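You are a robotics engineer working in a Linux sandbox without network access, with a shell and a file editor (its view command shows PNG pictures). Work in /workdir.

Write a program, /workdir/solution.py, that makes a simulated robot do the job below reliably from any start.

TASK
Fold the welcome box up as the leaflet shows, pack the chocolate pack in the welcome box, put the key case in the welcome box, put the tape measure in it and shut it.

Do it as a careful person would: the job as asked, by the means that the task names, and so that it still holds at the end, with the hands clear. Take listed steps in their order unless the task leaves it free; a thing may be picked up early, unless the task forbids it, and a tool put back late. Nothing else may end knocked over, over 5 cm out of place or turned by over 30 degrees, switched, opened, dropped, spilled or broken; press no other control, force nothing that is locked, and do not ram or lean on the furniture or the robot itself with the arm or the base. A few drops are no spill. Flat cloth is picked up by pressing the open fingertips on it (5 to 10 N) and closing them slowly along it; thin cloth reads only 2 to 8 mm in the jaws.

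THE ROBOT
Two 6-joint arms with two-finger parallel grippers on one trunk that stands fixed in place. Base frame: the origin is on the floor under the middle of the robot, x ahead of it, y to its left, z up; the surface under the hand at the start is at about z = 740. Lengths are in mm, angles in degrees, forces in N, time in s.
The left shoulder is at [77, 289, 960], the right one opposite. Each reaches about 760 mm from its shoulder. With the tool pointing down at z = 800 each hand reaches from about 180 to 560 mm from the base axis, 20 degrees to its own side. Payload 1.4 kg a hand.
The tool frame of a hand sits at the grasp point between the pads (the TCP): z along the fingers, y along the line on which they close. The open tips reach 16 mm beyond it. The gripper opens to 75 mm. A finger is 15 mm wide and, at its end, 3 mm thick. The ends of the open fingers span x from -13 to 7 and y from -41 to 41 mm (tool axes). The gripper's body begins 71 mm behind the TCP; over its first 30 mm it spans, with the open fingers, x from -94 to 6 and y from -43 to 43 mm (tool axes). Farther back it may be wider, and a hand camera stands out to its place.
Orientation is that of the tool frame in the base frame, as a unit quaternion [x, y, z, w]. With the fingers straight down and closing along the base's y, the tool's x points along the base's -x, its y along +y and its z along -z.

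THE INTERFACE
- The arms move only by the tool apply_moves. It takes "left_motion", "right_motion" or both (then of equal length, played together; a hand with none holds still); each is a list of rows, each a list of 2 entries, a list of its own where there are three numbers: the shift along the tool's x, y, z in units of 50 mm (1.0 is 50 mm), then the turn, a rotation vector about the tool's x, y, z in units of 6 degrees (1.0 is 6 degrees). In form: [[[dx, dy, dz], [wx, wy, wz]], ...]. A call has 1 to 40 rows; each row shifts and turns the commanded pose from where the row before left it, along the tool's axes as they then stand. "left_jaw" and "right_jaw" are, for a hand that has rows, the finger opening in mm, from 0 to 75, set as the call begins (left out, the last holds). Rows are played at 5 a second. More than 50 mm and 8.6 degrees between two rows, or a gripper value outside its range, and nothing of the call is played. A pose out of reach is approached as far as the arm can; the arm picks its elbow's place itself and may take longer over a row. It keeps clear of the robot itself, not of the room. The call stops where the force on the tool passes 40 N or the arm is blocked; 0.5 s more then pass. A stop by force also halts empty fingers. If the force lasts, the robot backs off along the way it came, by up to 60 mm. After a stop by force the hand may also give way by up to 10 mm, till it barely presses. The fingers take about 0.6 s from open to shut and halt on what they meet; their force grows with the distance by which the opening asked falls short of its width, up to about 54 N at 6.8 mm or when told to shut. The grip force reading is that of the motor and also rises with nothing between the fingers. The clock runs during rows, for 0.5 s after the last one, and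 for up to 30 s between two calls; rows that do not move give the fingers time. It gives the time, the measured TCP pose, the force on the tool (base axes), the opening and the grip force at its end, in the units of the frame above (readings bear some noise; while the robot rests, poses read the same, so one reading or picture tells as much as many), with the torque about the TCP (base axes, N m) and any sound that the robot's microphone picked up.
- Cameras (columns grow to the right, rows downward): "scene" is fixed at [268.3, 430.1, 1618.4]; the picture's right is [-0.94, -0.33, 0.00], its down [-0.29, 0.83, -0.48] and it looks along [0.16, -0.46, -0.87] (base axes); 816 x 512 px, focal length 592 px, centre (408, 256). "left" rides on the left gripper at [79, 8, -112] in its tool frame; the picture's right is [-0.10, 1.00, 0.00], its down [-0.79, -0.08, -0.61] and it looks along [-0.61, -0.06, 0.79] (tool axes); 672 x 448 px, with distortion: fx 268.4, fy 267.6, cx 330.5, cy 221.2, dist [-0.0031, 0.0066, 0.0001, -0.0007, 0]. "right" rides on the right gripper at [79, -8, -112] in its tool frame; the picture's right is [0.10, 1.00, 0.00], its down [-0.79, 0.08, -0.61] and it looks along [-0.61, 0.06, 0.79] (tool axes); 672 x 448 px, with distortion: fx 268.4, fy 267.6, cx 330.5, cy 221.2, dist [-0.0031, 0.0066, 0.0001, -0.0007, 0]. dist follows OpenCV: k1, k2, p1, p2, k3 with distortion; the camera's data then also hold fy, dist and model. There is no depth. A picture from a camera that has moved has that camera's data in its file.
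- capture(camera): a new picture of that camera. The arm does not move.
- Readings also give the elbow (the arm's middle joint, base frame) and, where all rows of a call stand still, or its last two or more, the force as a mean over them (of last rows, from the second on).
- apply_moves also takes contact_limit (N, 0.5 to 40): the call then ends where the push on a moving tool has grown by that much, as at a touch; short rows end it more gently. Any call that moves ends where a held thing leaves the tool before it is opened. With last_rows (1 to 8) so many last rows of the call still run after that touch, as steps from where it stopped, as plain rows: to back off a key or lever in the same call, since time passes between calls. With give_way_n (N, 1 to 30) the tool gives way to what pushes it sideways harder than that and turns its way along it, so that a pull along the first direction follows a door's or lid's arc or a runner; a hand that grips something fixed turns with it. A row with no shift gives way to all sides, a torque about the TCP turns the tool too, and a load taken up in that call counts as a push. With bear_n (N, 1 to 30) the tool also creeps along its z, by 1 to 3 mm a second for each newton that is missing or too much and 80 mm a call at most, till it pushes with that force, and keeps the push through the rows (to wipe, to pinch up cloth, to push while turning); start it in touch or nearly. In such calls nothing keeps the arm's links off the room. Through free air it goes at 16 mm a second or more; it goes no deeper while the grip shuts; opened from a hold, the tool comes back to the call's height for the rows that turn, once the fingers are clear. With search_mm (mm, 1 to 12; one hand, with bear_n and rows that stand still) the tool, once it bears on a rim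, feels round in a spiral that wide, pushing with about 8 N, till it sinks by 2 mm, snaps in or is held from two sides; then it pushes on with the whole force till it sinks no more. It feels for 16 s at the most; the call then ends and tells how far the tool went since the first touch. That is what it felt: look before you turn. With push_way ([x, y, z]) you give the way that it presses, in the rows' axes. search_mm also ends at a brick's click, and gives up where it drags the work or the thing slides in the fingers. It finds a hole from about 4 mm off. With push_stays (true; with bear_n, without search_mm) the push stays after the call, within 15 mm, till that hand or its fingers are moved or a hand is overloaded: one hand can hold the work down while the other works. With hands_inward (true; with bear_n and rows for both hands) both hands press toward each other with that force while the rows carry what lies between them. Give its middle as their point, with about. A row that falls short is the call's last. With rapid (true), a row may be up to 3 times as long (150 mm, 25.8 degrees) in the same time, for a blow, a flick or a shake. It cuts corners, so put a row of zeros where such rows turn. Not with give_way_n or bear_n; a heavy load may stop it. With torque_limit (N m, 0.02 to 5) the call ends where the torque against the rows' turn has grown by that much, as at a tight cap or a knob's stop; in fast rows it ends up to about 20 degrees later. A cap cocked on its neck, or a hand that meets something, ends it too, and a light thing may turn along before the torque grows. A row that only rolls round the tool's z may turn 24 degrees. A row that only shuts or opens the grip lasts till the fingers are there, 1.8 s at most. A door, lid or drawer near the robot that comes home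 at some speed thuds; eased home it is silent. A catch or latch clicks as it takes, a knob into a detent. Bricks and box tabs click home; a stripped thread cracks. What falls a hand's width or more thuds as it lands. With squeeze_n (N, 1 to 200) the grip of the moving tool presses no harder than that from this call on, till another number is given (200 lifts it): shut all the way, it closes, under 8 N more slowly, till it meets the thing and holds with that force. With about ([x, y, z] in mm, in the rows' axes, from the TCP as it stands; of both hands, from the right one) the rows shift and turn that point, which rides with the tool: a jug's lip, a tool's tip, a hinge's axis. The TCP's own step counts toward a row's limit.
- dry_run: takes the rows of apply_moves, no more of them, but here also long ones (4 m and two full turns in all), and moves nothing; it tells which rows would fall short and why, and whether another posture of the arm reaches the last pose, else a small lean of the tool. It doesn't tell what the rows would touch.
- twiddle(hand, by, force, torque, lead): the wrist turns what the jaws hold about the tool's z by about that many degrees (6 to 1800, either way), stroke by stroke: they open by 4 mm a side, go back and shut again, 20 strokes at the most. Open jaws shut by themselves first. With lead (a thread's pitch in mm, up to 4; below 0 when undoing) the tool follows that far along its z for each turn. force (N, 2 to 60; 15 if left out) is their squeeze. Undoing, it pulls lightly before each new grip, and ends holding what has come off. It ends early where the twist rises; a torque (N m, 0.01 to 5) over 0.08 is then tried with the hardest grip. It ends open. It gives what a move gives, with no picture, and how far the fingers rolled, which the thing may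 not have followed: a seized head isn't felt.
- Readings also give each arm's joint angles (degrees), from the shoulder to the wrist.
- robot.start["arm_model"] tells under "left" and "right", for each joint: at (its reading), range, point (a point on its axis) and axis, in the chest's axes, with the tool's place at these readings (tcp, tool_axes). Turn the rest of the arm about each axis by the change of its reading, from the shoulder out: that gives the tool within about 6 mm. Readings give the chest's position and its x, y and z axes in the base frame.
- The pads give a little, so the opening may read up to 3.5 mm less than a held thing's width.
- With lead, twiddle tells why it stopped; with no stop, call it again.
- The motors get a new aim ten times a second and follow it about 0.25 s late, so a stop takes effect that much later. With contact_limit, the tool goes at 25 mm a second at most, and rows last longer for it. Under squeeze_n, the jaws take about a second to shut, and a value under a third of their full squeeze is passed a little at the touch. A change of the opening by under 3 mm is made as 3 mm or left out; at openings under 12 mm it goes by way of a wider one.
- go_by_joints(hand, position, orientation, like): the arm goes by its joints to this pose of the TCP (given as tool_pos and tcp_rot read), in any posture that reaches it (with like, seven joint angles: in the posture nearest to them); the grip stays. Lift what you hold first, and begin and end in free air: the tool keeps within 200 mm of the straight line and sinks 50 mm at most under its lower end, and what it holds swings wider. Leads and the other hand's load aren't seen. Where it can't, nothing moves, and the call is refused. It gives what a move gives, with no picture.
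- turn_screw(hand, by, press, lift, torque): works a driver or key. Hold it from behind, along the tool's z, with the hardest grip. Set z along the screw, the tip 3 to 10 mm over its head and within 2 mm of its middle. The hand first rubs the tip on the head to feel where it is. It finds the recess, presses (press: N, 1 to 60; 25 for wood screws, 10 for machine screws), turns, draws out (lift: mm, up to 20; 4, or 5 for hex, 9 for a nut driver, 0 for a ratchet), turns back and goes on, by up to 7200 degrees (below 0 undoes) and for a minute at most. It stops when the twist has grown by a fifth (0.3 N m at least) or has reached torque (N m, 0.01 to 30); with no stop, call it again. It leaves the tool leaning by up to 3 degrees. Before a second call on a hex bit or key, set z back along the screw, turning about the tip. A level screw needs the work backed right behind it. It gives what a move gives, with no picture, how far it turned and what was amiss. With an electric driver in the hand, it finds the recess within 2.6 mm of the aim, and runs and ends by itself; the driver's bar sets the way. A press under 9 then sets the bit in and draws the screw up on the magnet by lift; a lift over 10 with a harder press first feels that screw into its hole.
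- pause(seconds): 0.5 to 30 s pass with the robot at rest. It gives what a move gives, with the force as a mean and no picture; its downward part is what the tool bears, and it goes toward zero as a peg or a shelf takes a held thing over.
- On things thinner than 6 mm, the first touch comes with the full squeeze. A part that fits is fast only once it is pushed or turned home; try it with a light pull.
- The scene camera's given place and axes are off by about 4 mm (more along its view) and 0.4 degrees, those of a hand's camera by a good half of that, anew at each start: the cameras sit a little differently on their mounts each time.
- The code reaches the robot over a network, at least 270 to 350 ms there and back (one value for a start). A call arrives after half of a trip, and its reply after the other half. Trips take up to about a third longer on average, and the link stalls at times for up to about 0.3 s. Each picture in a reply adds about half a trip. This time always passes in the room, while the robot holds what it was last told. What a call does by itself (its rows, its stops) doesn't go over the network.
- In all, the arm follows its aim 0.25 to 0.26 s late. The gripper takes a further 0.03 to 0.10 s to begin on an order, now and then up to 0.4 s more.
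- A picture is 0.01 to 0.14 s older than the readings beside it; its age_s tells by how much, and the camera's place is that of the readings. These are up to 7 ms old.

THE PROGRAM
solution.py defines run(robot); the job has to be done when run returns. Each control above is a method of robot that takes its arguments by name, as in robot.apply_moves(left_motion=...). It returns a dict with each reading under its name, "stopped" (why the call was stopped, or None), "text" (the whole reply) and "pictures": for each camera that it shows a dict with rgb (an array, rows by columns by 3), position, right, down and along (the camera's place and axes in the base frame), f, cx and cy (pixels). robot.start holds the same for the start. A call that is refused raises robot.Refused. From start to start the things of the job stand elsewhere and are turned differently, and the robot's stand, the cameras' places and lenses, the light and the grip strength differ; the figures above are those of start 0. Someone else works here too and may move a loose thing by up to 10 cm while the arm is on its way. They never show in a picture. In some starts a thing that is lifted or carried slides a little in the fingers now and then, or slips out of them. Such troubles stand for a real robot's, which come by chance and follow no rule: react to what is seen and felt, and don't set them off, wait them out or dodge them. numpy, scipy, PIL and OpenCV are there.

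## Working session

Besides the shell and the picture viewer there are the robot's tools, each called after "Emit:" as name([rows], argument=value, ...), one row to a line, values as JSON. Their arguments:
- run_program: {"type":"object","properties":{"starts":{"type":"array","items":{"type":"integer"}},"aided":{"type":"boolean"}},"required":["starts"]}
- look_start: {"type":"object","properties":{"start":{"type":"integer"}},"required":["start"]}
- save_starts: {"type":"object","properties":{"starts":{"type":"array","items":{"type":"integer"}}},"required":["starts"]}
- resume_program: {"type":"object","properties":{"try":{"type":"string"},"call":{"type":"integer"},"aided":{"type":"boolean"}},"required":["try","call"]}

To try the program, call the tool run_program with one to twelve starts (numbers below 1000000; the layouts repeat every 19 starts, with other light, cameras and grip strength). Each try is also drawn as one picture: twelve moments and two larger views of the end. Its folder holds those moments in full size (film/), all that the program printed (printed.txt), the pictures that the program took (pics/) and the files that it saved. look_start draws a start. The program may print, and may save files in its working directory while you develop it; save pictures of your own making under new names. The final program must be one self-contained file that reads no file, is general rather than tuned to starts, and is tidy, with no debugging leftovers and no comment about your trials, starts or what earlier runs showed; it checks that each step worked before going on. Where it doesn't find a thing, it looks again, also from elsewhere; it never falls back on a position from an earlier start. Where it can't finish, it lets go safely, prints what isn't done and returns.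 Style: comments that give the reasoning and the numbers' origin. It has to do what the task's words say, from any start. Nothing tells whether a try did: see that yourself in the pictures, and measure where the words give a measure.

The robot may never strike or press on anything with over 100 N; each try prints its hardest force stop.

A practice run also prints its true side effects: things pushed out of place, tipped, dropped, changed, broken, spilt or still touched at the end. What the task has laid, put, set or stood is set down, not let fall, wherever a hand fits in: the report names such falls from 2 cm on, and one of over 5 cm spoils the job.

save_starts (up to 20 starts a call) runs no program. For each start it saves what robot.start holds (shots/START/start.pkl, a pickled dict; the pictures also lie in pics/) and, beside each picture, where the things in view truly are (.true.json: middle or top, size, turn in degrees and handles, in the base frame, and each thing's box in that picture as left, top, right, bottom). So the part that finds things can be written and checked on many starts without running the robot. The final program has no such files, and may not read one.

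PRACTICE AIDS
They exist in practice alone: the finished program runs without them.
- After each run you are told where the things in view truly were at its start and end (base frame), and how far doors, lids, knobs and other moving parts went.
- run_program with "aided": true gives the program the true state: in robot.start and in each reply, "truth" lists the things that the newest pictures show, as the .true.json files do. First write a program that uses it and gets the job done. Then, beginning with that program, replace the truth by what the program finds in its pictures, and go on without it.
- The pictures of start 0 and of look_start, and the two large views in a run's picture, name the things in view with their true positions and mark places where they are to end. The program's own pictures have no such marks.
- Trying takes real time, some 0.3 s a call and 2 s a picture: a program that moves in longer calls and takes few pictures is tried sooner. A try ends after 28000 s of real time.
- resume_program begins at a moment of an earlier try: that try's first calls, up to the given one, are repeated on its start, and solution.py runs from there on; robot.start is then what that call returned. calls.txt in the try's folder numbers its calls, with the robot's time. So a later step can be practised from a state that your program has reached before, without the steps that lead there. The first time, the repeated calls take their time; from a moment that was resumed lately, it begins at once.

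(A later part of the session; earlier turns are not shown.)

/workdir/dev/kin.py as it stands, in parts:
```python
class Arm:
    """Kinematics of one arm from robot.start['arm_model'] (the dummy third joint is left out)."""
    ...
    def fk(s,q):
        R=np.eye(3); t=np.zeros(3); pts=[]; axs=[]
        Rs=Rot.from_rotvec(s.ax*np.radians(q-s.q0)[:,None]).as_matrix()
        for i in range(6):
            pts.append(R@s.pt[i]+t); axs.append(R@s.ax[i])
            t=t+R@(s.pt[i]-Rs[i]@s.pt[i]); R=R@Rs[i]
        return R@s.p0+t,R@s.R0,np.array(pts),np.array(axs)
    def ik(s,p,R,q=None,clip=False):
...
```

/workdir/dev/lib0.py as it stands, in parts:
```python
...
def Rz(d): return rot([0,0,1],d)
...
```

Emit:
run_program(starts=[2,7], aided=true)

```text
start 2: the program ran to its end; ended at 151 s after 92 calls; force stops 0; side effects: none; picture: runs/004_start2/film.png
truly, at the start (base frame, mm): welcome box middle [370.0, 42.0, 741.0], turned -98.0 degrees; chocolate pack middle [313.0, -299.0, 748.0], turned 97.0 degrees; welcome box inside top [373.0, 42.0, 743.0], turned -98.0 degrees; key case middle [379.0, 376.0, 748.0], turned -167.0 degrees; tape measure middle [575.0, 325.0, 748.0], turned -155.0 degrees; welcome box left wall top middle [394.0, 216.0, 741.0], turned to 0.0 degrees (shut 90.0, open 0.0); welcome box left inner wall middle [399.0, 253.0, 741.0], turned to 0.0 degrees (shut 90.0, open 0.0); welcome box left outer wall middle [389.0, 179.0, 741.0], turned to -0.0 degrees (shut 90.0, open 0.0); welcome box left front ear middle [296.0, 180.0, 741.0], turned to -0.0 degrees (shut 90.0, open 0.0); welcome box left back ear middle [478.0, 155.0, 741.0], turned to 0.0 degrees (shut 90.0, open 0.0); welcome box right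 front ear middle [261.0, -70.0, 741.0], turned to -0.0 degrees (shut 90.0, open 0.0); welcome box right outer wall middle [350.0, -95.0, 741.0], turned to -0.0 degrees (shut 90.0, open 0.0); welcome box right wall top middle [345.0, -132.0, 741.0], turned to 0.0 degrees (shut 90.0, open 0.0); welcome box right inner wall middle [340.0, -169.0, 741.0], turned to 0.0 degrees (shut 90.0, open 0.0); welcome box front wall middle [277.0, 55.0, 741.0], turned to 0.0 degrees (shut 90.0, open 0.0); welcome box left lid wing middle [570.0, 133.0, 741.0], turned to 0.0 degrees (shut 90.0, open 0.0)
truly, at the end (base frame, mm): welcome box middle [370.0, 42.0, 741.0], turned -98.0 degrees; chocolate pack middle [313.0, -299.0, 748.0], turned 97.0 degrees; welcome box inside top [373.0, 42.0, 743.0], turned -98.0 degrees; key case middle [379.0, 376.0, 748.0], turned -167.0 degrees; tape measure middle [575.0, 325.0, 748.0], turned -155.0 degrees; welcome box left inner wall middle [399.0, 253.0, 741.0], turned to 0.0 degrees (shut 90.0, open 0.0); welcome box left wall top middle [394.0, 216.0, 741.0], turned to 0.0 degrees (shut 90.0, open 0.0); welcome box left front ear middle [296.0, 180.0, 741.0], turned to -0.0 degrees (shut 90.0, open 0.0); welcome box right inner wall middle [340.0, -169.0, 741.0], turned to 0.0 degrees (shut 90.0, open 0.0); welcome box left outer wall middle [389.0, 179.0, 741.0], turned to -0.0 degrees (shut 90.0, open 0.0); welcome box right wall top middle [345.0, -132.0, 741.0], turned to 0.0 degrees (shut 90.0, open 0.0); welcome box right outer wall middle [350.0, -95.0, 741.0], turned to -0.0 degrees (shut 90.0, open 0.0); welcome box left back ear middle [478.0, 155.0, 741.0], turned to 0.0 degrees (shut 90.0, open 0.0); welcome box right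 front ear middle [261.0, -70.0, 741.0], turned to -0.0 degrees (shut 90.0, open 0.0); welcome box right back ear middle [443.0, -96.0, 741.0], turned to 0.0 degrees (shut 90.0, open 0.0); welcome box front wall middle [277.0, 55.0, 741.0], turned to 0.0 degrees (shut 90.0, open 0.0)
truly, parts that move: welcome box left wall top turns from 90 (shut) to 0 (open) degrees: 0 at the start, 0 to 0 on the way, 0 at the end; welcome box left inner wall turns from 90 (shut) to 0 (open) degrees: 0 at the start, 0 to 0 on the way, 0 at the end; welcome box left outer wall turns from 90 (shut) to 0 (open) degrees: -0 at the start, -0 to -0 on the way, -0 at the end; welcome box left front ear turns from 90 (shut) to 0 (open) degrees: -0 at the start, -0 to -0 on the way, -0 at the end; welcome box left back ear turns from 90 (shut) to 0 (open) degrees: 0 at the start, 0 to 0 on the way, 0 at the end; welcome box right front ear turns from 90 (shut) to 0 (open) degrees: -0 at the start, -0 to -0 on the way, -0 at the end; welcome box right outer wall turns from 90 (shut) to 0 (open) degrees: -0 at the start, -0 to -0 on the way, -0 at the end; welcome box right wall top turns from 90 (shut) to 0 (open) degrees: 0 at the start, 0 to 0 on the way, 0 at the end
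-1.7, 0.9, -0.9] None t 72.7
left cmd [272.5  99.2 893.7] err [ 0.3 -0.3 -2.5] [0.3 0.3 0.2] F [0.5, 0.6, -0.2] None t 75.5
left cmd [280. 420. 960.] err [-1.2 -0.7  1.1] [0.3 0.  0. ] F [-0.9, 0.8, -0.2] None t 79.0
right cmd [354.7  53.  860.5] err [-1.7  0.6  1.1] [ 0.2 -0.   0.2] F [0.4, 0.9, -0.9] None t 83.5
right cmd [ 425.8 -125.3  908.4] err [0.3 0.5 0.3] [-0.2 -0.1 -0.5] F [1.6, 0.6, -0.9] None t 86.3
right cmd [300.2 -89.5 875.6] err [ 0.5 -0.  -1.6] [-0.   0.7 -0.2] F [0.5, -1.1, 0.0] None t 90.6
right cmd [267.2 100.6 881. ] err [1.  0.2 0.7] [0.2 0.2 0.3] F [0.4, -1.5, -1.0] None t 93.5
right cmd [315.9   1.4 866.3] err [-0.8  0.6 -2.1] [-0.2  0.2 -0.2] F [0.7, 1.1, 0.2] None t 96.0
right cmd [331.3 103.  845.8] err [-1.2  1.   0.2] [ 0.7  0.1 -0.5] F [-1.1, -1.2, -1.2] None t 99.2
right cmd [407.4  -5.3 872. ] err [ 0.5 -1.2 -0.4] [-0.2 -0.2 -0.3] F [-0.9, -1.2, 0.4] None t 101.9
right cmd [364.2  87.  819.5] err [0.8 0.1 3.1] [ 0.5 -0.2  0.1] F [-0.5, -1.1, -0.1] None t 104.8
right cmd [426.9 -54.2 864.2] err [-1.3 -0.  -2.6] [-0.5  0.4  0.1] F [1.3, 0.2, -0.4] None t 108.3
right cmd [351.5 -97.7 869.7] err [ 1.2  0.7 -1.7] [0.1 0.2 0.5] F [1.1, 0.0, -0.3] None t 111.1
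right cmd [369.7  29.9 881. ] err [ 0.4  0.8 -0.2] [ 0.5 -0.   0.2] F [-0.1, -0.6, -0.7] None t 113.7
right cmd [359.6 -33.  855.1] err [ 0.1  0.2 -2.5] [-0.4  0.1  0.2] F [0.1, 0.1, -1.4] None t 116.7
right cmd [391.6 -58.1 893.5] err [-0.5  1.4 -0.6] [0.2 0.8 0.2] F [0.1, 0.1, -0.2] None t 119.1
right cmd [378.8 -79.3 831.3] err [-0.2 -1.1  0.6] [0.2 0.1 0. ] F [0.9, 0.3, 0.5] None t 121.8
right cmd [371.7  25.2 869.9] err [ 0.7 -1.  -0.3] [ 0.  -0.1 -0.4] F [0.5, -0.5, -0.1] None t 124.8
right cmd [423.1 -55.6 853.3] err [-1.1 -0.2  0.9] [-0.1  0.  -0.3] F [-0.8, 0.4, 0.2] None t 127.2
right cmd [300.3   1.2 832.5] err [-0.8 -1.5 -1.5] [-0.2  0.5  0.3] F [1.8, 0.7, -0.7] None t 129.7
right cmd [268.5   4.1 857.6] err [-0.3 -1.3 -0.1] [ 0.4  0.3 -0.2] F [0.4, -1.2, 0.6] None t 133.6
right cmd [375.9   5.4 792.1] err [ 1.6 -0.2  1.8] [ 0.  -0.5 -0.2] F [-0.9, 0.4, -0.8] None t 137.2
right cmd [ 389.1 -137.2  884.4] err [ 0.5  1.5 -2.5] [0.2 0.3 0.5] F [1.9, 0.6, 0.1] None t 140.0
right cmd [320.1 -26.3 817.2] err [-0.3  1.   1.3] [ 0.3  0.3 -0.3] F [-1.2, 0.1, -0.6] None t 143.9
right cmd [400.9   9.9 850.3] err [-0.8  0.2  0.4] [0.5 0.4 0.4] F [-0.7, -0.2, 0.5] None t 146.4
right cmd [ 280. -420.  960.] err [-0.1 -0.5 -1.2] [-0.5  0.  -0.1] F [-1.0, 1.2, -0.1] None t 151.2

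start 7: the program ran to its end; ended at 150 s after 92 calls; force stops 0; side effects: none; picture: runs/004_start7/film.png
truly, at the start (base frame, mm): welcome box middle [355.0, -33.0, 741.0], turned -95.0 degrees; chocolate pack middle [352.0, -375.0, 748.0], turned -70.0 degrees; welcome box inside top [359.0, -33.0, 743.0], turned -95.0 degrees; key case middle [415.0, 371.0, 748.0], turned -99.0 degrees; tape measure middle [477.0, 241.0, 748.0], turned -164.0 degrees; welcome box right outer wall middle [342.0, -170.0, 741.0], turned to -0.0 degrees (shut 90.0, open 0.0); welcome box right front ear middle [251.0, -150.0, 741.0], turned to -0.0 degrees (shut 90.0, open 0.0); welcome box right wall top middle [338.0, -208.0, 741.0], turned to 0.0 degrees (shut 90.0, open 0.0); welcome box right inner wall middle [335.0, -245.0, 741.0], turned to 0.0 degrees (shut 90.0, open 0.0); welcome box front wall middle [262.0, -24.0, 741.0], turned to 0.0 degrees (shut 90.0, open 0.0); welcome box right back ear middle [435.0, -167.0, 741.0], turned to 0.0 degrees (shut 90.0, open 0.0); welcome box left front ear middle [275.0, 101.0, 741.0], turned to -0.0 degrees (shut 90.0, open 0.0); welcome box back wall middle [448.0, -42.0, 741.0], turned to -0.0 degrees (shut 90.0, open 0.0); welcome box left inner wall middle [374.0, 179.0, 741.0], turned to 0.0 degrees (shut 90.0, open 0.0); welcome box left wall top middle [371.0, 142.0, 741.0], turned to 0.0 degrees (shut 90.0, open 0.0); welcome box left outer wall middle [367.0, 104.0, 741.0], turned to -0.0 degrees (shut 90.0, open 0.0)
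truly, at the end (base frame, mm): welcome box middle [355.0, -33.0, 741.0], turned -95.0 degrees; chocolate pack middle [352.0, -375.0, 748.0], turned -70.0 degrees; welcome box inside top [359.0, -33.0, 743.0], turned -95.0 degrees; key case middle [415.0, 371.0, 748.0], turned -99.0 degrees; tape measure middle [477.0, 241.0, 748.0], turned -164.0 degrees; welcome box right inner wall middle [335.0, -245.0, 741.0], turned to 0.0 degrees (shut 90.0, open 0.0); welcome box right wall top middle [338.0, -208.0, 741.0], turned to 0.0 degrees (shut 90.0, open 0.0); welcome box right outer wall middle [342.0, -170.0, 741.0], turned to -0.0 degrees (shut 90.0, open 0.0); welcome box left inner wall middle [374.0, 179.0, 741.0], turned to 0.0 degrees (shut 90.0, open 0.0); welcome box right front ear middle [251.0, -150.0, 741.0], turned to -0.0 degrees (shut 90.0, open 0.0); welcome box right back ear middle [435.0, -167.0, 741.0], turned to 0.0 degrees (shut 90.0, open 0.0); welcome box left wall top middle [371.0, 142.0, 741.0], turned to 0.0 degrees (shut 90.0, open 0.0); welcome box left front ear middle [275.0, 101.0, 741.0], turned to -0.0 degrees (shut 90.0, open 0.0); welcome box left outer wall middle [367.0, 104.0, 741.0], turned to -0.0 degrees (shut 90.0, open 0.0); welcome box right lid wing middle [529.0, -167.0, 741.0], turned to 0.0 degrees (shut 90.0, open 0.0); welcome box left back ear middle [458.0, 84.0, 741.0], turned to 0.0 degrees (shut 90.0, open 0.0)
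truly, parts that move: welcome box right outer wall turns from 90 (shut) to 0 (open) degrees: -0 at the start, -0 to -0 on the way, -0 at the end; welcome box right front ear turns from 90 (shut) to 0 (open) degrees: -0 at the start, -0 to -0 on the way, -0 at the end; welcome box right wall top turns from 90 (shut) to 0 (open) degrees: 0 at the start, 0 to 0 on the way, 0 at the end; welcome box right inner wall turns from 90 (shut) to 0 (open) degrees: 0 at the start, 0 to 0 on the way, 0 at the end; welcome box front wall turns from 90 (shut) to 0 (open) degrees: 0 at the start, 0 to 0 on the way, 0 at the end; welcome box right back ear turns from 90 (shut) to 0 (open) degrees: 0 at the start, 0 to 0 on the way, 0 at the end; welcome box left front ear turns from 90 (shut) to 0 (open) degrees: -0 at the start, -0 to -0 on the way, -0 at the end; welcome box back wall turns from 90 (shut) to 0 (open) degrees: -0 at the start, -0 to -0 on the way, -0 at the end
[354.5  54.4 860.8] err [-4.6 -2.1  0.8] [ 0.2  0.5 -0.1] F [0.5, 0.4, -1.0] None t 72.3
left cmd [280. 420. 960.] err [-0.1 -1.7 -0.6] [-0.1  0.2  0.1] F [-0.7, 0.0, -0.8] None t 76.2
right cmd [ 279.1 -127.4  822.9] err [ 4.4  1.4 -1.7] [-0.3 -0.7 -0.2] F [-0.4, 0.1, 0.8] None t 79.5
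right cmd [300.9 -73.6 866.3] err [-1.5 -0.2  0.8] [ 0.2  0.  -0.3] F [-0.1, -0.3, -1.4] None t 83.5
right cmd [316.3  28.  845.8] err [-1.1 -0.7  0.2] [ 0.6 -0.  -0.1] F [-0.7, -0.2, 0.1] None t 86.6
right cmd [392.4 -80.3 872. ] err [-0.3 -1.2  3.4] [ 0.1 -0.5 -0.1] F [1.2, 0.9, 1.0] None t 89.4
right cmd [349.2  12.  819.5] err [1.8 1.7 4.6] [ 0.6 -0.1  0.3] F [-0.5, -0.3, 0.2] None t 92.2
right cmd [ 411.9 -129.2  864.2] err [-1.3  0.3 -2.9] [-0.8  0.1  0.4] F [0.7, -0.2, 0.0] None t 95.7
right cmd [ 336.5 -172.7  869.7] err [-1.   2.2 -0. ] [0.1 0.1 0.6] F [0.7, 0.1, -0.3] None t 98.5
right cmd [354.7 -45.1 881. ] err [-2.7  0.8  0.5] [0.2 0.1 0.2] F [0.0, -0.5, 0.1] None t 101.0
right cmd [ 344.6 -108.   855.1] err [-1.4 -0.4  1. ] [-0.2 -0.2  0.2] F [-0.9, -0.5, 0.8] None t 104.0
right cmd [ 376.6 -133.1  893.5] err [-0.8  1.8 -1.1] [-0.1  0.5  0.2] F [0.2, -0.5, 0.5] None t 106.3
right cmd [ 363.8 -154.3  831.3] err [2.2 1.9 3.4] [ 0.2 -0.4 -0. ] F [-0.4, 0.2, 1.6] None t 108.9
right cmd [356.7 -49.8 869.9] err [0.7 0.2 0.1] [-0.3 -0.7 -0.5] F [-0.3, 0.2, -0.4] None t 111.9
right cmd [356.3  11.3 801.9] err [-1.  -0.9  0.2] [0.1 0.3 0. ] F [0.9, 0.8, -1.7] None t 115.3
right cmd [ 408.1 -130.6  853.3] err [ 2.  -0.1  3.1] [-0.3 -0.3 -0.2] F [-1.3, 0.4, -0.1] None t 118.5
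right cmd [285.3 -73.8 832.5] err [-1.  -0.9 -0.4] [-0.3  0.3 -0. ] F [0.4, 0.1, -0.2] None t 121.0
right cmd [390.9   5.7 904.8] err [-1.3  0.2 -0.2] [ 0.6 -0.4 -0.4] F [-2.7, -1.6, -1.6] None t 124.4
right cmd [360.9 -69.6 792.1] err [ 0.6 -0.3  2. ] [-0.5 -0.2 -0.3] F [0.8, -0.3, -0.5] None t 127.0
right cmd [317.5 -15.2 872.9] err [-1.1 -0.6  0.9] [ 0.1  0.  -0.1] F [-1.0, -1.9, -0.9] None t 130.9
right cmd [429.8  41.  821.9] err [ 0.1 -3.6  3.1] [-0.1 -0.3 -0.1] F [-0.9, 0.3, 0.6] None t 133.5
right cmd [430.2 -27.7 880.7] err [-1.9 -2.  -4. ] [-0.4  0.5 -0.3] F [-0.6, 0.3, -0.2] None t 137.7
right cmd [ 374.1 -212.2  884.4] err [-0.7 -0.  -1. ] [-0.4 -0.   0.2] F [-0.3, -0.2, 0.5] None t 141.6
right cmd [347.7  -1.7 819.2] err [-1.6  0.6  0.4] [ 0.3  0.  -0.3] F [-1.0, -1.5, -0.1] None t 145.6
right cmd [ 280. -420.  960.] err [-0.3 -1.7  0.4] [-0.5  0.   0.1] F [-0.8, -0.4, 0.1] None t 149.9
```

```bash
cd /workdir; cat > dev/vis0.py <<'EOF'
import cv2
from scipy.optimize import least_squares
from scipy import ndimage
HALF=[(304.4,0),(304.4,66),(302.7,74.4),(298,81.5),(291,86.3),(282.4,88),(243,88),(243,92.5),(235.3,92.5),(214.4,152.3),(177.8,152.3),(166,145),(155,136),(140,119),(132.7,104),(131,92.5),
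 None,(125.7,100),(122.7,131),(110,154.7),(63,154.7),None,(60,156),(60,172.5),None,(55.5,180),(53,245.5),(42,245.5),None,(20,245.5),(-20,245.5),None,(-42,245.5),(-53,245.5),(-55.5,180),None,(-60,172.5),(-60,156),None,(-63,154.7),(-110,154.7),(-122.7,131),(-125.7,100),None,(-127.5,99),(-127.5,11)]
def outline(step=5.):
    P=[];N=[];I=[]
    for k,(a,b) in enumerate(zip(HALF,HALF[1:])):
        if a is None or b is None: continue
        a,b=np.array(a,float),np.array(b,float); L=np.linalg.norm(b-a); n=max(1,int(L/step)); d=(b-a)/L
        for t in (np.arange(n)+.5)/n:
            for sg in (1,-1):
                p=a+t*(b-a); P.append([p[0],sg*p[1],0]); N.append([d[1],-sg*d[0],0]); I.append(k)
    return np.array(P),np.array(N),np.array(I)
def project(cam,Pc):
    z=np.maximum(Pc[...,2],1e-3); x=Pc[...,0]/z; y=Pc[...,1]/z
    if 'dist' in cam:
        k1,k2,p1,p2,k3=cam['dist']; r2=np.minimum(x*x+y*y,4); g=1+k1*r2+k2*r2*r2
        x,y=x*g+2*p1*x*y+p2*(r2+2*x*x),y*g+p1*(r2+2*y*y)+2*p2*x*y
    return np.stack([cam['cx']+cam['f']*x,cam['cy']+cam.get('fy',cam['f'])*y],-1)
def campose(cam):
    return np.array(cam['position'],float),Rot.from_matrix(np.c_[cam['right'],cam['down'],cam['along']]).as_matrix()
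def fit_cam(cam,P,N,pc,Rc,ranges=(40,25,12,6,3,3)):
    rgb=cv2.GaussianBlur(cam['rgb'].astype(np.float32),(0,0),.7)
    B=rgb[...,2]-rgb[...,0]; S=rgb.sum(-1)+30; blue=B/S; H,W=B.shape
    x=np.zeros(6)
    def pose(x): return pc+x[:3],Rot.from_rotvec(np.radians(x[3:])).as_matrix()@Rc
    for r in ranges:
        p,R=pose(x); q=project(cam,(P-p)@R); T=np.cross([0,0,1],N)
        t=project(cam,(P+T*.5-p)@R)-q; n=np.c_[t[:,1],-t[:,0]]; n/=np.linalg.norm(n,axis=1)[:,None]+1e-9
        n*=np.sign(((project(cam,(P+N*.5-p)@R)-q)*n).sum(1))[:,None]
        s=np.arange(-r-4,r+4.1,.5); Q=(q[:,None]+s[None,:,None]*n[:,None]-.5).astype(np.float32)
        sam=lambda I: cv2.remap(I,Q[...,0],Q[...,1],cv2.INTER_LINEAR,borderValue=np.nan)
        b,bl,ss=sam(B),sam(blue),sam(S)
        g=(b[:,7:-9]-b[:,9:-7]); ok=(bl[:,2:-14]>.12)&(bl[:,16:]<-.02)&(ss[:,16:]>ss[:,2:-14]*1.1)
        g=np.where(ok&np.isfinite(g),g,0); k=g.argmax(1); i=np.arange(len(k)); good=(g[i,k]>5)&(k>0)&(k<g.shape[1]-1)
        km=np.clip(k,1,g.shape[1]-2); d=(g[i,km-1]-g[i,km+1])/(2*(g[i,km-1]-2*g[i,km]+g[i,km+1])-1e-9)
        off=s[8:-8][k]+.5*np.clip(d,-.5,.5); tgt=q+off[:,None]*n
        def res(x):
            p,R=pose(x); return np.r_[((project(cam,(P[good]-p)@R)-tgt[good])*n[good]).sum(1),x[:3]/30,x[3:]/10]
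        x=least_squares(res,x,loss='soft_l1' if r>6 else 'cauchy',f_scale=max(.4,r/8)).x
    return pose(x),res(x)[:-6],good,tgt,n
EOF
cat > dev/t4.py <<'EOF'
for f in ('lib0','kin','vis0'): exec(open(f'dev/{f}.py').read())
import sys
P0,N0,I=outline(); acc={}
for run in ('004_start2','004_start7'):
  D=pickle.load(open(f'runs/{run}/cal.pkl','rb')); bx=D['box']; Rb=Rz(bx['yaw']+90); c=np.array(bx['centre'])*[1,1,0]+[0,0,742.6]
  P=P0@Rb.T+c; N=N0@Rb.T; out=[]
  for k,e in enumerate(D['log']):
    cam=e['pic']; pc,Rc=campose(cam)
    (p,R),res,good,tgt,n=fit_cam(cam,P,N,pc,Rc)
    dR=R@Rc.T; pt,Rt=e['pose']; ptrue=p+dR@(pt-pc)
    e['true']=(ptrue,dR@Rt); e['n']=good.sum(); e['rms']=np.median(abs(res))
    if run[-1]=='2': print(e['h'][0],good.sum(),'%.2f'%np.median(abs(res)),'dp',ptrue-pt,'dR tool',np.degrees(Rot.from_matrix(Rt.T@dR@Rt).as_rotvec()),'q',np.array(e['q'])[[0,1,3,4,5,6]])
    sc=((project(cam,(P[good]+N[good]-p)@R)-project(cam,(P[good]-p)@R))*n[good]).sum(1)
    for i,r,s in zip(I[good],res,sc):
        if s>.5 and e['rms']<.5: acc.setdefault(i,[]).append(-r/s)
  pickle.dump(D,open(f'/tmp/{run}.pkl','wb'))
for i in sorted(acc): print(HALF[i],HALF[i+1],len(acc[i]),'%.2f'%np.median(acc[i]))
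EOF
python3 dev/t4.py
```

```text
l 164 0.21 dp [ 1.6  0.8 -3.7] dR tool [ 1.5 -1.5 -2.1] q [21.6 52.2 61.4 72.  74.6 57.3]
l 168 0.16 dp [-1.1  0.1  0.5] dR tool [-0.  -1.1 -1.4] q [ 4.2 34.4 98.3 29.3 48.9  3.6]
l 144 0.17 dp [-0.8 -2.  -4.3] dR tool [-0.7 -1.6 -2.1] q [32.7 52.7 51.4 80.4 67.2 -3.7]
l 125 0.19 dp [-1.   0.7  0.4] dR tool [ 1.1 -0.7 -1.6] q [ 15.7  31.2 106.1  16.9  59.5  63.1]
l 184 0.25 dp [ 1.1 -2.3 -3.9] dR tool [ 1.7 -0.9 -3. ] q [ 40.4  54.5  55.9  74.9 101.5  80.8]
l 126 0.14 dp [-1.6 -1.7  0.8] dR tool [ 1.  -1.2 -2.2] q [29.6 40.8 89.9 24.3 86.8 57.4]
l 120 0.21 dp [-1.2 -1.3 -2.3] dR tool [ 0.1 -1.5 -3.5] q [ 43.5  41.8  94.3  37.3 124.7  12.7]
l 169 0.21 dp [ 0.8  0.5 -1.9] dR tool [ 0.  -1.3 -1.3] q [  7.3  30.5 103.8  41.2  50.5   1.6]
l 156 0.18 dp [1.5 3.2 3. ] dR tool [ 1.5 -1.  -1.8] q [ 13.3  16.9 146.5 -28.   76.9  46.4]
l 173 0.25 dp [ 0.4  1.5 -1.4] dR tool [ 1.6 -1.2 -2.5] q [24.  43.  64.8 65.3 89.8 55.3]
l 213 0.22 dp [ 0.6 -0.7 -0.1] dR tool [ 0.4 -1.5 -1.7] q [ 21.2   4.9 126.2  29.6  66.4  22.9]
l 180 0.16 dp [-1.5 -2.1 -2.9] dR tool [-0.2 -1.2 -3.6] q [ 59.8  22.9 117.5  34.1 126.9   9.8]
l 174 0.14 dp [-1.8 -2.  -0.2] dR tool [-1.4 -0.4 -2.3] q [ 38.1  11.8 129.   21.6  93.8 -69.8]
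l 152 0.17 dp [-1.2 -1.6 -2. ] dR tool [-1.1 -1.1 -2.3] q [ 34.7  37.3  85.9  50.6  85.  -31.7]
l 182 0.17 dp [ 0.9 -1.6 -2.9] dR tool [ 1.4 -1.3 -2.9] q [ 43.6  26.9  99.5  55.1 101.9  60.6]
l 187 0.18 dp [ 1.  -0.1 -3.3] dR tool [ 0.2 -1.9 -1.4] q [ 8.9 37.5 82.  65.1 62.   9.5]
l 131 0.14 dp [0.  0.9 1.7] dR tool [ 1.4 -1.  -2.2] q [ 24.1  30.2 107.2  15.9  85.   59.9]
l 152 0.15 dp [ 0.5 -0.2  1.5] dR tool [ 1.5 -1.1 -2.2] q [ 17.8  18.4 119.8  14.7  88.7  51.5]
l 186 0.21 dp [ 1.1  1.2 -3.9] dR tool [-1.  -1.6 -1.7] q [ 10.1  60.6  51.6  82.6  60.  -25.7]
l 131 0.18 dp [ 1.2  2.2 -3.3] dR tool [ 1.  -1.4 -1.6] q [13.4 50.5 81.4 52.3 57.  43.3]
l 162 0.21 dp [ 0.  -1.2 -3.3] dR tool [ 1.2 -1.5 -2.9] q [ 35.3  57.2  43.7  81.9 101.6  43.3]
l 236 0.19 dp [-1.7 -3.8 -2.4] dR tool [ 0.5 -1.4 -3.4] q [ 57.8  10.3 117.   47.6 124.7  37.1]
r 193 0.20 dp [ 3.6 -7.4 -4.9] dR tool [3.4 1.1 0.5] q [ 51.8  40.   76.9  49.  102.5  34.7]
r 196 0.16 dp [-1.6 -1.8 -2.8] dR tool [1.8 2.3 2.5] q [12.2 31.7 85.9 53.  54.7 -3.1]
r 215 0.22 dp [  3.7 -11.5  -6.9] dR tool [0.  3.2 0.1] q [ 54.3  -1.6 138.8  11.  106.9 -34.9]
r 163 0.15 dp [ 6.7 -9.8 -5.1] dR tool [ 2.6  2.3 -0.5] q [ 72.7  42.1  73.   53.6 120.5   7.4]
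r 200 0.17 dp [  2.4 -10.3  -4.1] dR tool [1.7 3.1 0.7] q [53.5 27.4 96.8 41.6 96.4 -8.6]
r 99 0.16 dp [  5.6 -11.6  -3. ] dR tool [-0.3  3.8  0.7] q [ 63.2  66.7  33.9  79.6  99.9 -44.7]
r 110 0.13 dp [  1.6 -10.2  -1.3] dR tool [-1.2  3.5  1.6] q [ 39.7  53.1  51.2  77.5  75.5 -62.3]
r 127 0.11 dp [ 2.5 -9.9 -5.4] dR tool [1.5 3.5 0.7] q [ 53.5  51.2  66.4  47.1  92.1 -11.8]
r 159 0.17 dp [ 0.8 -1.9 -6.5] dR tool [2.8 1.6 2.4] q [ 20.3  27.1 110.1  10.   57.8  24.1]
r 178 0.17 dp [ 3.7 -4.1 -6.6] dR tool [ 2.8 -0.3  1.6] q [ 20.9  11.  125.9  20.4  72.6  58.3]
r 181 0.22 dp [ 3.8 -7.1 -4.8] dR tool [ 3.2 -0.8  0.8] q [42.2 40.  72.8 59.2 90.8 62. ]
r 156 0.17 dp [ 5.1 -1.9 -7.2] dR tool [ 2.8 -1.2  2.4] q [ 22.4  27.8 116.2  18.2  53.4  72.8]
r 147 0.14 dp [ 3.3 -2.4 -7.7] dR tool [ 2.8 -0.1  2.1] q [ 20.3  16.4 120.8  10.   61.2  59.5]
r 169 0.15 dp [ 4.1 -6.7 -5.6] dR tool [ 2.7 -0.7  0.6] q [ 30.9  18.6 120.8  18.2  95.4  67.5]
r 120 0.20 dp [ 3.8 -3.1 -7.1] dR tool [ 3.4 -0.   2.7] q [ 30.5  29.6 107.5  12.3  55.6  47.3]
r 140 0.17 dp [ 2.9 -0.4 -4.5] dR tool [2.9 0.1 2.7] q [15.6 38.6 98.6 26.2 45.8 44.6]
r 188 0.21 dp [ 7.  -6.7 -9.5] dR tool [ 3.3 -0.4  1.1] q [ 42.1  13.7 140.4 -14.2  82.1  62.8]
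r 208 0.17 dp [ 6.4 -9.4 -3.8] dR tool [ 2.9  1.4 -0.3] q [ 66.6  23.9 106.9  36.9 121.1  24. ]
r 86 0.11 dp [ 0.5 -4.3 -4.2] dR tool [1.7 2.8 2.9] q [ 28.8  50.1  86.3  34.1  43.5 -12.4]
r 208 0.17 dp [-1.5 -1.7 -1.5] dR tool [1.4 2.6 2.2] q [ 13.8  30.4  92.9  53.9  57.9 -11.3]
r 140 0.10 dp [  4.6 -11.3  -8.9] dR tool [-0.3  3.4  0.2] q [ 55.7  16.1 137.4 -11.9 101.5 -38.5]
r 99 0.09 dp [ 2.2 -8.9 -9.4] dR tool [-1.2  2.8 -0.5] q [ 55.   27.6 116.8  -3.1 113.3 -59.9]
(304.4, 0) (304.4, 66) 244 0.13
(304.4, 66) (302.7, 74.4) 14 0.05
(302.7, 74.4) (298, 81.5) 20 -0.01
(298, 81.5) (291, 86.3) 34 -0.22
(291, 86.3) (282.4, 88) 60 -0.36
(282.4, 88) (243, 88) 494 -0.43
(243, 88) (243, 92.5) 30 -1.01
(243, 92.5) (235.3, 92.5) 66 0.15
(235.3, 92.5) (214.4, 152.3) 436 0.02
(214.4, 152.3) (177.8, 152.3) 574 -0.31
(177.8, 152.3) (166, 145) 226 -1.27
(166, 145) (155, 136) 246 -1.33
(155, 136) (140, 119) 498 -0.26
(140, 119) (132.7, 104) 360 0.28
(132.7, 104) (131, 92.5) 11 0.22
(125.7, 100) (122.7, 131) 626 0.16
(122.7, 131) (110, 154.7) 400 -0.17
(110, 154.7) (63, 154.7) 856 0.03
(60, 156) (60, 172.5) 336 -0.04
(55.5, 180) (53, 245.5) 1244 0.07
(53, 245.5) (42, 245.5) 113 -0.04
(20, 245.5) (-20, 245.5) 337 -0.02
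(-42, 245.5) (-53, 245.5) 56 0.06
(-53, 245.5) (-55.5, 180) 778 0.09
(-60, 172.5) (-60, 156) 219 0.10
(-63, 154.7) (-110, 154.7) 411 0.01
(-110, 154.7) (-122.7, 131) 141 -0.14
(-122.7, 131) (-125.7, 100) 201 0.23
(-127.5, 99) (-127.5, 11) 499 0.00
```

```bash
cd /workdir; cat > dev/t5.py <<'EOF'
for f in ('lib0','kin','vis0'): exec(open(f'dev/{f}.py').read())
np.set_printoptions(precision=2)
def grav(pts,axs,p):
    # relative gravity torque about each joint
    ms=[(1.4,(pts[1]+pts[2])/2,1),(1.0,(pts[2]+pts[3])/2,2),(.45,pts[4],3),(.4,pts[5],4),(.7,pts[5]*.8+p*.2,5)]
    return np.array([sum(m*np.cross(c-pts[i],[0,0,-9.81])@axs[i]/1000 for m,c,j in ms if j>=i) for i in range(6)])
for run in ('004_start2','004_start7'):
  D=pickle.load(open(f'/tmp/{run}.pkl','rb'))
  for h in ('left','right'):
    A=Arm(D['model'][h],np.array(D['chest'])); L=[e for e in D['log'] if e['h']==h and e['rms']<.5]
    for name,cols in (('off',range(6)),('off+base',range(12)),('off+base+tool',range(18)),('all+sag',range(24)),('all+sag+gain',range(30)),('all+sag+back',list(range(24))+list(range(30,36))),('off+tool',list(range(6))+list(range(12,18))),('off+tool+sag',list(range(6))+list(range(12,24)))):
        M=[];Y=[];qp=None
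        for e in L:
            q=np.array(e['q'])[[0,1,3,4,5,6]]; p,R,pts,axs=A.fk(q)
            J=np.radians(1)*np.vstack([np.cross(axs,p-pts).T,100*axs.T])
            Bs=np.zeros((6,6)); Bs[:3,:3]=np.eye(3); Bs[:3,3:]=np.radians(1)*np.cross(np.eye(3),p-pts[0]).T; Bs[3:,3:]=np.radians(100)*np.eye(3)
            T=np.zeros((6,6)); T[:3,:3]=R; T[3:,3:]=np.radians(100)*R
            sg=np.sign(q-qp) if qp is not None else q*0; qp=q
            M.append(np.c_[J,Bs,T,J*grav(pts,axs,p),J*(q-A.q0)/57,J*sg][:,list(cols)])
            Y.append(np.r_[e['true'][0]-e['pose'][0],100*Rot.from_matrix(e['true'][1]@e['pose'][1].T).as_rotvec()])
        M=np.vstack(M);Y=np.concatenate(Y)
        x=np.linalg.solve(M.T@M+.03*np.eye(M.shape[1]),M.T@Y); r=(M@x-Y).reshape(-1,6)
        print(run[-1],h[0],len(L),name.ljust(14),np.sqrt((r**2).mean(0)),x if name in('off+tool+sag','off') else x[-6:] if name in ('all+sag+back','all+sag+gain') else '')
EOF
python3 dev/t5.py
```

```text
2 l 22 off            [1.79 1.82 1.11 0.57 0.89 0.47] [-0.01 -0.75  1.67 -2.15  0.26  2.21]
2 l 22 off+base       [1.03 1.13 0.44 0.33 0.35 0.35] 
2 l 22 off+base+tool  [0.87 0.88 0.3  0.26 0.29 0.24] 
2 l 22 all+sag        [0.6  0.94 0.29 0.25 0.16 0.24] 
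2 l 22 all+sag+gain   [0.49 0.94 0.28 0.28 0.18 0.23] [-0.04  0.06 -0.35 -0.16  0.7  -0.  ]
2 l 22 all+sag+back   [0.52 0.63 0.29 0.25 0.21 0.24] [-0.12  0.01  0.    0.05 -0.02 -0.1 ]
2 l 22 off+tool       [1.58 1.4  1.11 0.57 0.74 0.57] 
2 l 22 off+tool+sag   [1.05 1.29 0.87 0.68 0.81 0.39] [ 0.06 -1.6   0.88 -1.86  0.    1.15 -0.52  0.23  0.    0.21 -0.51 -1.33  0.    0.09  0.14 -0.05  1.34  6.54]
2 r 22 off            [1.58 2.92 2.14 0.85 0.57 0.57] [-0.42  1.58 -1.75  2.82  1.55  0.85]
2 r 22 off+base       [1.02 0.76 0.62 0.29 0.28 0.36] 
2 r 22 off+base+tool  [0.69 0.59 0.41 0.26 0.18 0.27] 
2 r 22 all+sag        [0.64 0.55 0.34 0.18 0.14 0.25] 
2 r 22 all+sag+gain   [0.58 0.56 0.33 0.22 0.13 0.24] [-0.08  0.49  0.01 -0.63 -0.23 -0.01]
2 r 22 all+sag+back   [0.5  0.49 0.38 0.19 0.19 0.22] [-0.1   0.    0.01  0.02 -0.08 -0.05]
2 r 22 off+tool       [1.58 1.91 1.17 0.7  0.77 0.52] 
2 r 22 off+tool+sag   [1.06 1.54 0.95 0.94 0.7  0.42] [-0.65  0.73 -1.55  2.12  1.73  1.06  0.37  2.27  4.91  0.12  0.44 -0.69  0.   -0.01  0.05  1.36 -0.18 -4.33]
7 l 22 off            [1.48 1.71 1.06 0.43 0.59 0.47] [-0.13  0.85  0.02 -0.68  0.02 -1.89]
7 l 22 off+base       [0.99 1.25 0.59 0.41 0.53 0.35] 
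7 l 22 off+base+tool  [0.85 0.63 0.4  0.27 0.34 0.36] 
7 l 22 all+sag        [0.69 0.66 0.38 0.2  0.22 0.32] 
7 l 22 all+sag+gain   [0.55 0.67 0.34 0.23 0.2  0.31] [-0.23 -0.06 -0.45 -0.51  0.7   0.  ]
7 l 22 all+sag+back   [0.6  0.48 0.39 0.27 0.24 0.27] [-0.1  -0.06 -0.09 -0.04 -0.05 -0.1 ]
7 l 22 off+tool       [0.98 0.74 0.54 0.5  0.41 0.48] 
7 l 22 off+tool+sag   [0.82 0.75 0.5  0.5  0.37 0.45] [-0.27  0.   -0.2  -0.38 -0.33 -1.16 -1.39  0.34  5.07 -0.2  -0.34  0.89  0.    0.    0.11  0.42  0.12  1.11]
7 r 22 off            [3.39 5.6  3.83 0.93 1.37 0.91] [-1.65  3.84 -4.12  5.03 -0.52 -3.58]
7 r 22 off+base       [1.39 2.5  1.26 0.75 0.4  0.38] 
7 r 22 off+base+tool  [1.34 1.07 0.84 0.53 0.39 0.33] 
7 r 22 all+sag        [1.03 0.99 0.77 0.33 0.32 0.31] 
7 r 22 all+sag+gain   [0.81 0.97 0.81 0.3  0.3  0.36] [-0.44 -0.97 -0.28  0.64  1.71  0.06]
7 r 22 all+sag+back   [1.02 0.79 0.79 0.36 0.31 0.26] [-0.12  0.04  0.04  0.03  0.01 -0.05]
7 r 22 off+tool       [3.17 3.76 1.88 1.1  1.59 0.92] 
7 r 22 off+tool+sag   [1.63 3.45 1.44 1.65 1.11 0.62] [-1.99  3.32 -4.14  5.34 -0.64 -2.41 -3.28 -1.13 10.11  0.11  0.47 -1.54  0.   -0.11  0.1   1.67 -2.31 -5.06]
```

```bash
cd /workdir; cat > dev/t6.py <<'EOF'
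for f in ('lib0','kin','vis0'): exec(open(f'dev/{f}.py').read())
np.set_printoptions(precision=2)
for run in ('004_start2','004_start7'):
  D=pickle.load(open(f'/tmp/{run}.pkl','rb'))
  for h in ('left','right'):
    A=Arm(D['model'][h],np.array(D['chest'])); L=[e for e in D['log'] if e['h']==h]
    E=[];S=[];F=[]
    for a,e in zip(L,L[1:]):
        q=np.array(e['q'])[[0,1,3,4,5,6]]
        qc=A.ik(*e['cmd'],q)[0]; qm=A.ik(*e['pose'],q)[0]; F.append(qm-q)
        p0,R0=a['cmd'];p,R=e['cmd']
        qb=A.ik(p0+.9*(p-p0),R0@Rot.from_rotvec(.9*Rot.from_matrix(R0.T@R).as_rotvec()).as_matrix(),q)[0]
        E.append(qm-qc); S.append(qc-qb)
    E=np.array(E);S=np.array(S)
    if run[-1]=='7' and h=='right':
        for e,s in zip(E,S): print(e,s)
    X=[np.linalg.lstsq(np.c_[np.sign(S[:,j]),np.ones(len(S))],E[:,j],rcond=None)[0] for j in range(6)]
    print(run,h,'lag',np.array(X)[:,0],'bias',np.array(X)[:,1],'sd',E.std(0),'res',np.array([np.std(E[:,j]-X[j][0]*np.sign(S[:,j])) for j in range(6)]),'fk',abs(np.array(F)).max(0))
EOF
python3 dev/t6.py
cat > dev/t7.py <<'EOF'
import pickle,numpy as np,cv2
ims=[]
for s in range(19):
    d=pickle.load(open(f'shots/{s}/start.pkl','rb'))
    ims.append(np.vstack([d['pictures'][h]['rgb'][165:215,235:425] for h in ('left','right')]))
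ims.append(ims[0]*0)
cv2.imwrite('/tmp/a.png',cv2.resize(np.vstack([np.hstack(ims[i:i+4]) for i in range(0,20,4)])[...,::-1],None,fx=2,fy=2))
EOF
python3 dev/t7.py
```

```text
004_start2 left lag [-0.11 -0.42 -0.43 -0.25 -0.19 -0.24] bias [-0.05 -0.    0.17  0.05  0.07 -0.01] sd [0.17 0.48 0.54 0.37 0.26 0.32] res [0.14 0.27 0.33 0.27 0.18 0.21] fk [0.07 0.21 0.31 0.26 0.13 0.13]
004_start2 right lag [-0.1  -0.4  -0.34 -0.31 -0.31 -0.29] bias [-0.06  0.1   0.03 -0.01 -0.1  -0.01] sd [0.15 0.45 0.45 0.41 0.34 0.35] res [0.11 0.25 0.3  0.29 0.14 0.19] fk [0.08 0.18 0.34 0.24 0.14 0.14]
004_start7 left lag [-0.03 -0.37 -0.34 -0.29 -0.2  -0.18] bias [ 0.06  0.03  0.12  0.01 -0.03  0.16] sd [0.2  0.48 0.49 0.4  0.29 0.3 ] res [0.2  0.32 0.36 0.28 0.21 0.24] fk [0.06 0.15 0.3  0.34 0.16 0.09]
[ 0.08 -0.4   0.29  0.02 -0.08  0.37] [ 3.16  1.29 -2.4   2.01  4.41 -4.18]
[-0.02 -0.73  1.1  -0.85 -0.26  0.09] [ 1.07  3.04 -4.35  2.72  0.73 -3.51]
[-0.05 -0.83  0.51 -0.13  0.17  0.04] [-2.79  0.87 -1.95  2.42 -2.28 -2.35]
[-0.16 -0.4  -0.44  0.28 -0.42 -0.32] [ 1.7   0.73  0.24 -1.92  2.41  5.12]
[ 0.33  0.26 -0.07  0.34  0.65 -0.44] [-3.86 -0.23  1.42 -2.13 -3.57  3.75]
[ 0.39  0.13 -0.12  0.11 -0.15 -0.15] [-0.28 -1.55  1.06  1.72  1.4   3.06]
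[ 0.22 -0.38  0.5  -0.13 -0.24  0.1 ] [ 2.11  3.28 -5.41  3.78  1.68  0.58]
[ 0.04 -0.43  0.22  0.23  0.16 -0.24] [-2.43  0.84  2.19 -2.55 -3.95  0.42]
[ 0.34  0.35 -0.28  0.35  0.11  0.15] [-0.3  -1.1   0.46 -1.13  0.31 -1.25]
[ 0.19 -0.24 -0.51  0.3   0.05  0.21] [1.4  0.68 0.1  0.15 3.58 1.37]
[ 0.19 -0.54  0.65 -1.01  0.78  0.55] [ 0.48  1.99 -2.3   0.69 -3.88 -2.02]
[-0.08 -0.21  0.48 -0.1  -0.2  -0.18] [  1.19   7.44 -11.91   9.32   1.78   3.22]
[ 0.02 -0.41 -0.36  0.27  0.33  0.24] [-3.54  0.62  0.38 -0.43 -5.38 -4.11]
[ 0.02 -0.14 -0.08  0.66  0.12 -0.06] [ 4.11 -2.34  3.42 -3.25  4.8   2.4 ]
[ 0.   -1.87  3.46 -2.43 -0.23  0.43] [  0.85  10.49 -20.67  14.09   0.85  -5.08]
[ 0.07 -0.53  0.12  0.    0.54  0.47] [-1.59  1.02  2.38 -2.3  -2.59 -3.13]
[ 0.03 -0.42  0.51 -0.15 -0.09  0.1 ] [ 2.26  5.48 -9.89 10.51  4.15  7.45]
[-0.22 -0.99  1.12 -0.27  0.25 -0.15] [-0.81  1.06 -0.57 -2.83 -1.45 -1.03]
[-0.03  0.28  0.41  0.06 -0.06  0.25] [ 0.49 -2.61  4.25 -1.72  1.59 -7.89]
[ 0.19 -0.04  0.2  -0.16  0.39  0.03] [-5.43  0.02  1.8   0.98 -4.77  0.26]
[ 0.11 -0.26  0.31 -0.16 -0.24  0.36] [ 3.99  5.09 -6.58  3.1   4.22 -2.25]
004_start7 right lag [-0.04 -0.36 -0.49 -0.3  -0.27 -0.17] bias [ 0.09 -0.18  0.41 -0.09  0.14  0.08] sd [0.16 0.48 0.82 0.63 0.32 0.26] res [0.15 0.37 0.65 0.56 0.18 0.2 ] fk [0.08 0.08 0.16 0.15 0.1  0.12]
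```

View /tmp/a.png

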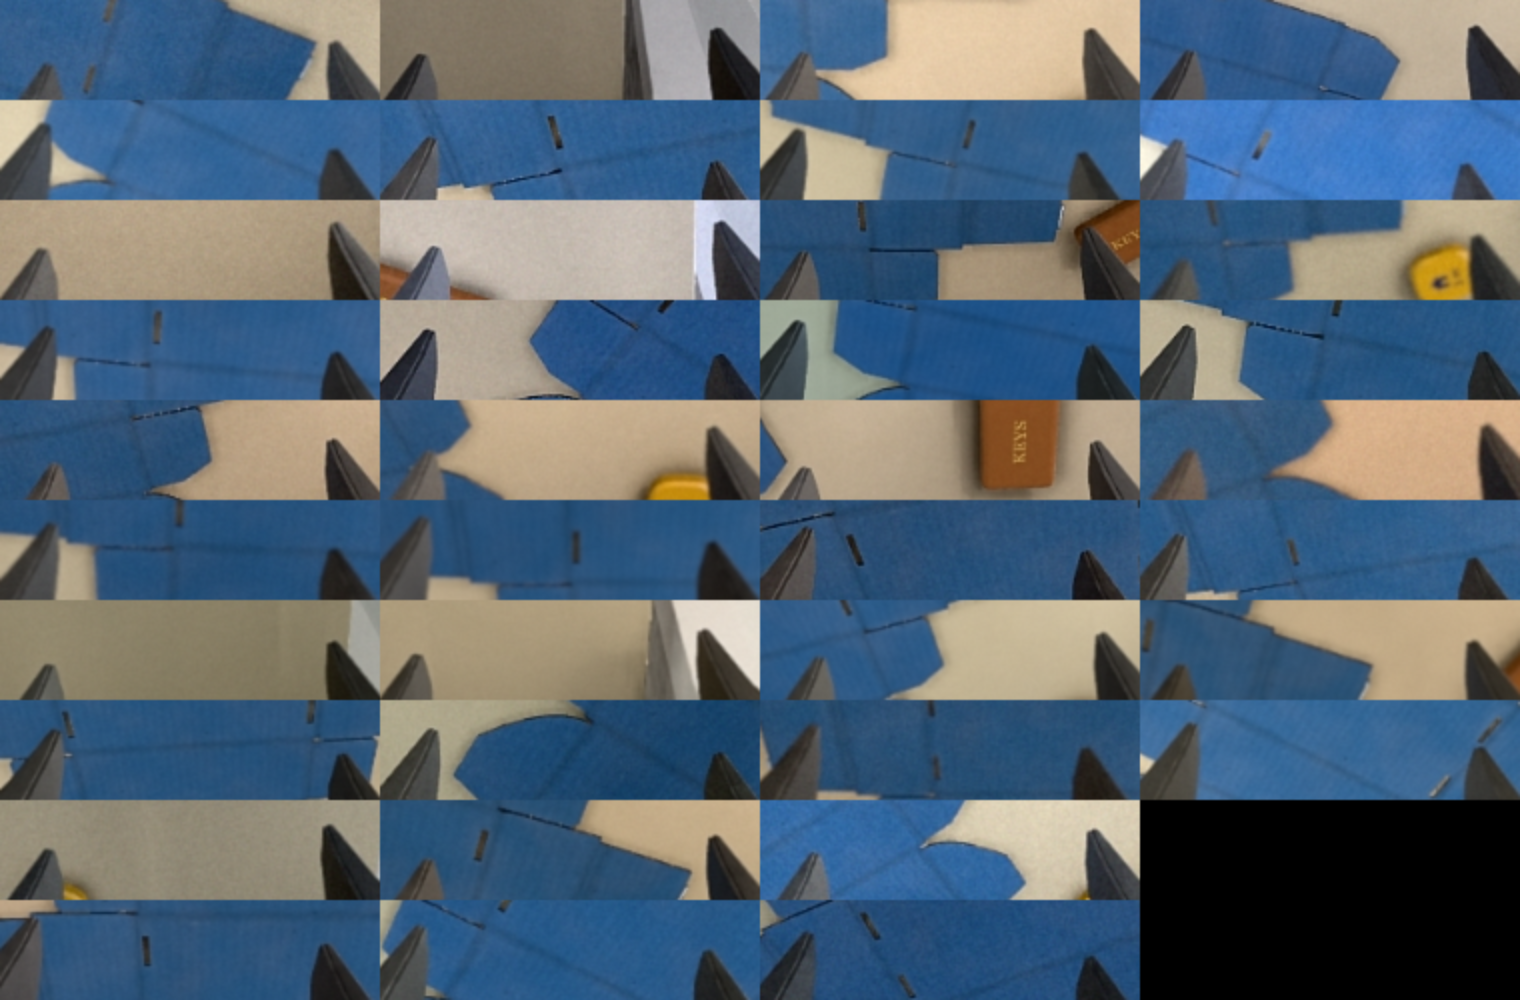

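```bash
cd /workdir; cat > dev/t8.py <<'EOF'
for f in ('lib0','kin','vis0'): exec(open(f'dev/{f}.py').read())
np.set_printoptions(precision=2)
def tips(rgb):
    f=cv2.GaussianBlur(rgb.astype(np.float32),(0,0),.6); out=[]
    for x0,x1 in ((240,290),(385,430)):
        w=f[165:225,x0:x1]; s=w.sum(-1); ch=(w.max(-1)-w.min(-1))
        seed=np.median(w[-8:][s[-8:]<=np.percentile(s[-8:],25)],0)
        d=np.linalg.norm(w-seed,axis=-1); out.append(d)
    return out
T={'left':[],'right':[]}
for s in range(19):
    d=pickle.load(open(f'shots/{s}/start.pkl','rb'))
    for h in ('left','right'):
        cam=d['pictures'][h]; pc,Rc=campose(cam); p=np.array(d[h+'_tool_pos']); R=Rot.from_quat(d[h+'_tcp_rot']).as_matrix()
        T[h].append(np.r_[R.T@(pc-p),Rot.from_matrix(R.T@Rc).as_rotvec(degrees=True),cam['f'],cam['cx'],cam['cy']])
for h in T: print(h,np.mean(T[h],0),np.std(T[h],0))
# sharp crops of the tips
d=pickle.load(open('shots/9/start.pkl','rb')); a=d['pictures']['left']['rgb'][170:330,130:550]
d=pickle.load(open('shots/1/start.pkl','rb')); b=d['pictures']['left']['rgb'][170:330,130:550]
cv2.imwrite('/tmp/a.png',cv2.resize(np.vstack([a,b])[...,::-1],None,fx=3,fy=3,interpolation=cv2.INTER_CUBIC))
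EOF
python3 dev/t8.py
```

```text
left [  79.28    7.88 -112.75  -28.43  -31.38   91.74  268.4   330.5   221.2 ] [0.53 0.59 0.15 0.08 0.07 0.06 0.   0.   0.  ]
right [  79.58   -7.66 -111.93  -30.55  -27.76   81.08  268.4   330.5   221.2 ] [0.29 0.29 0.18 0.07 0.08 0.06 0.   0.   0.  ]
```

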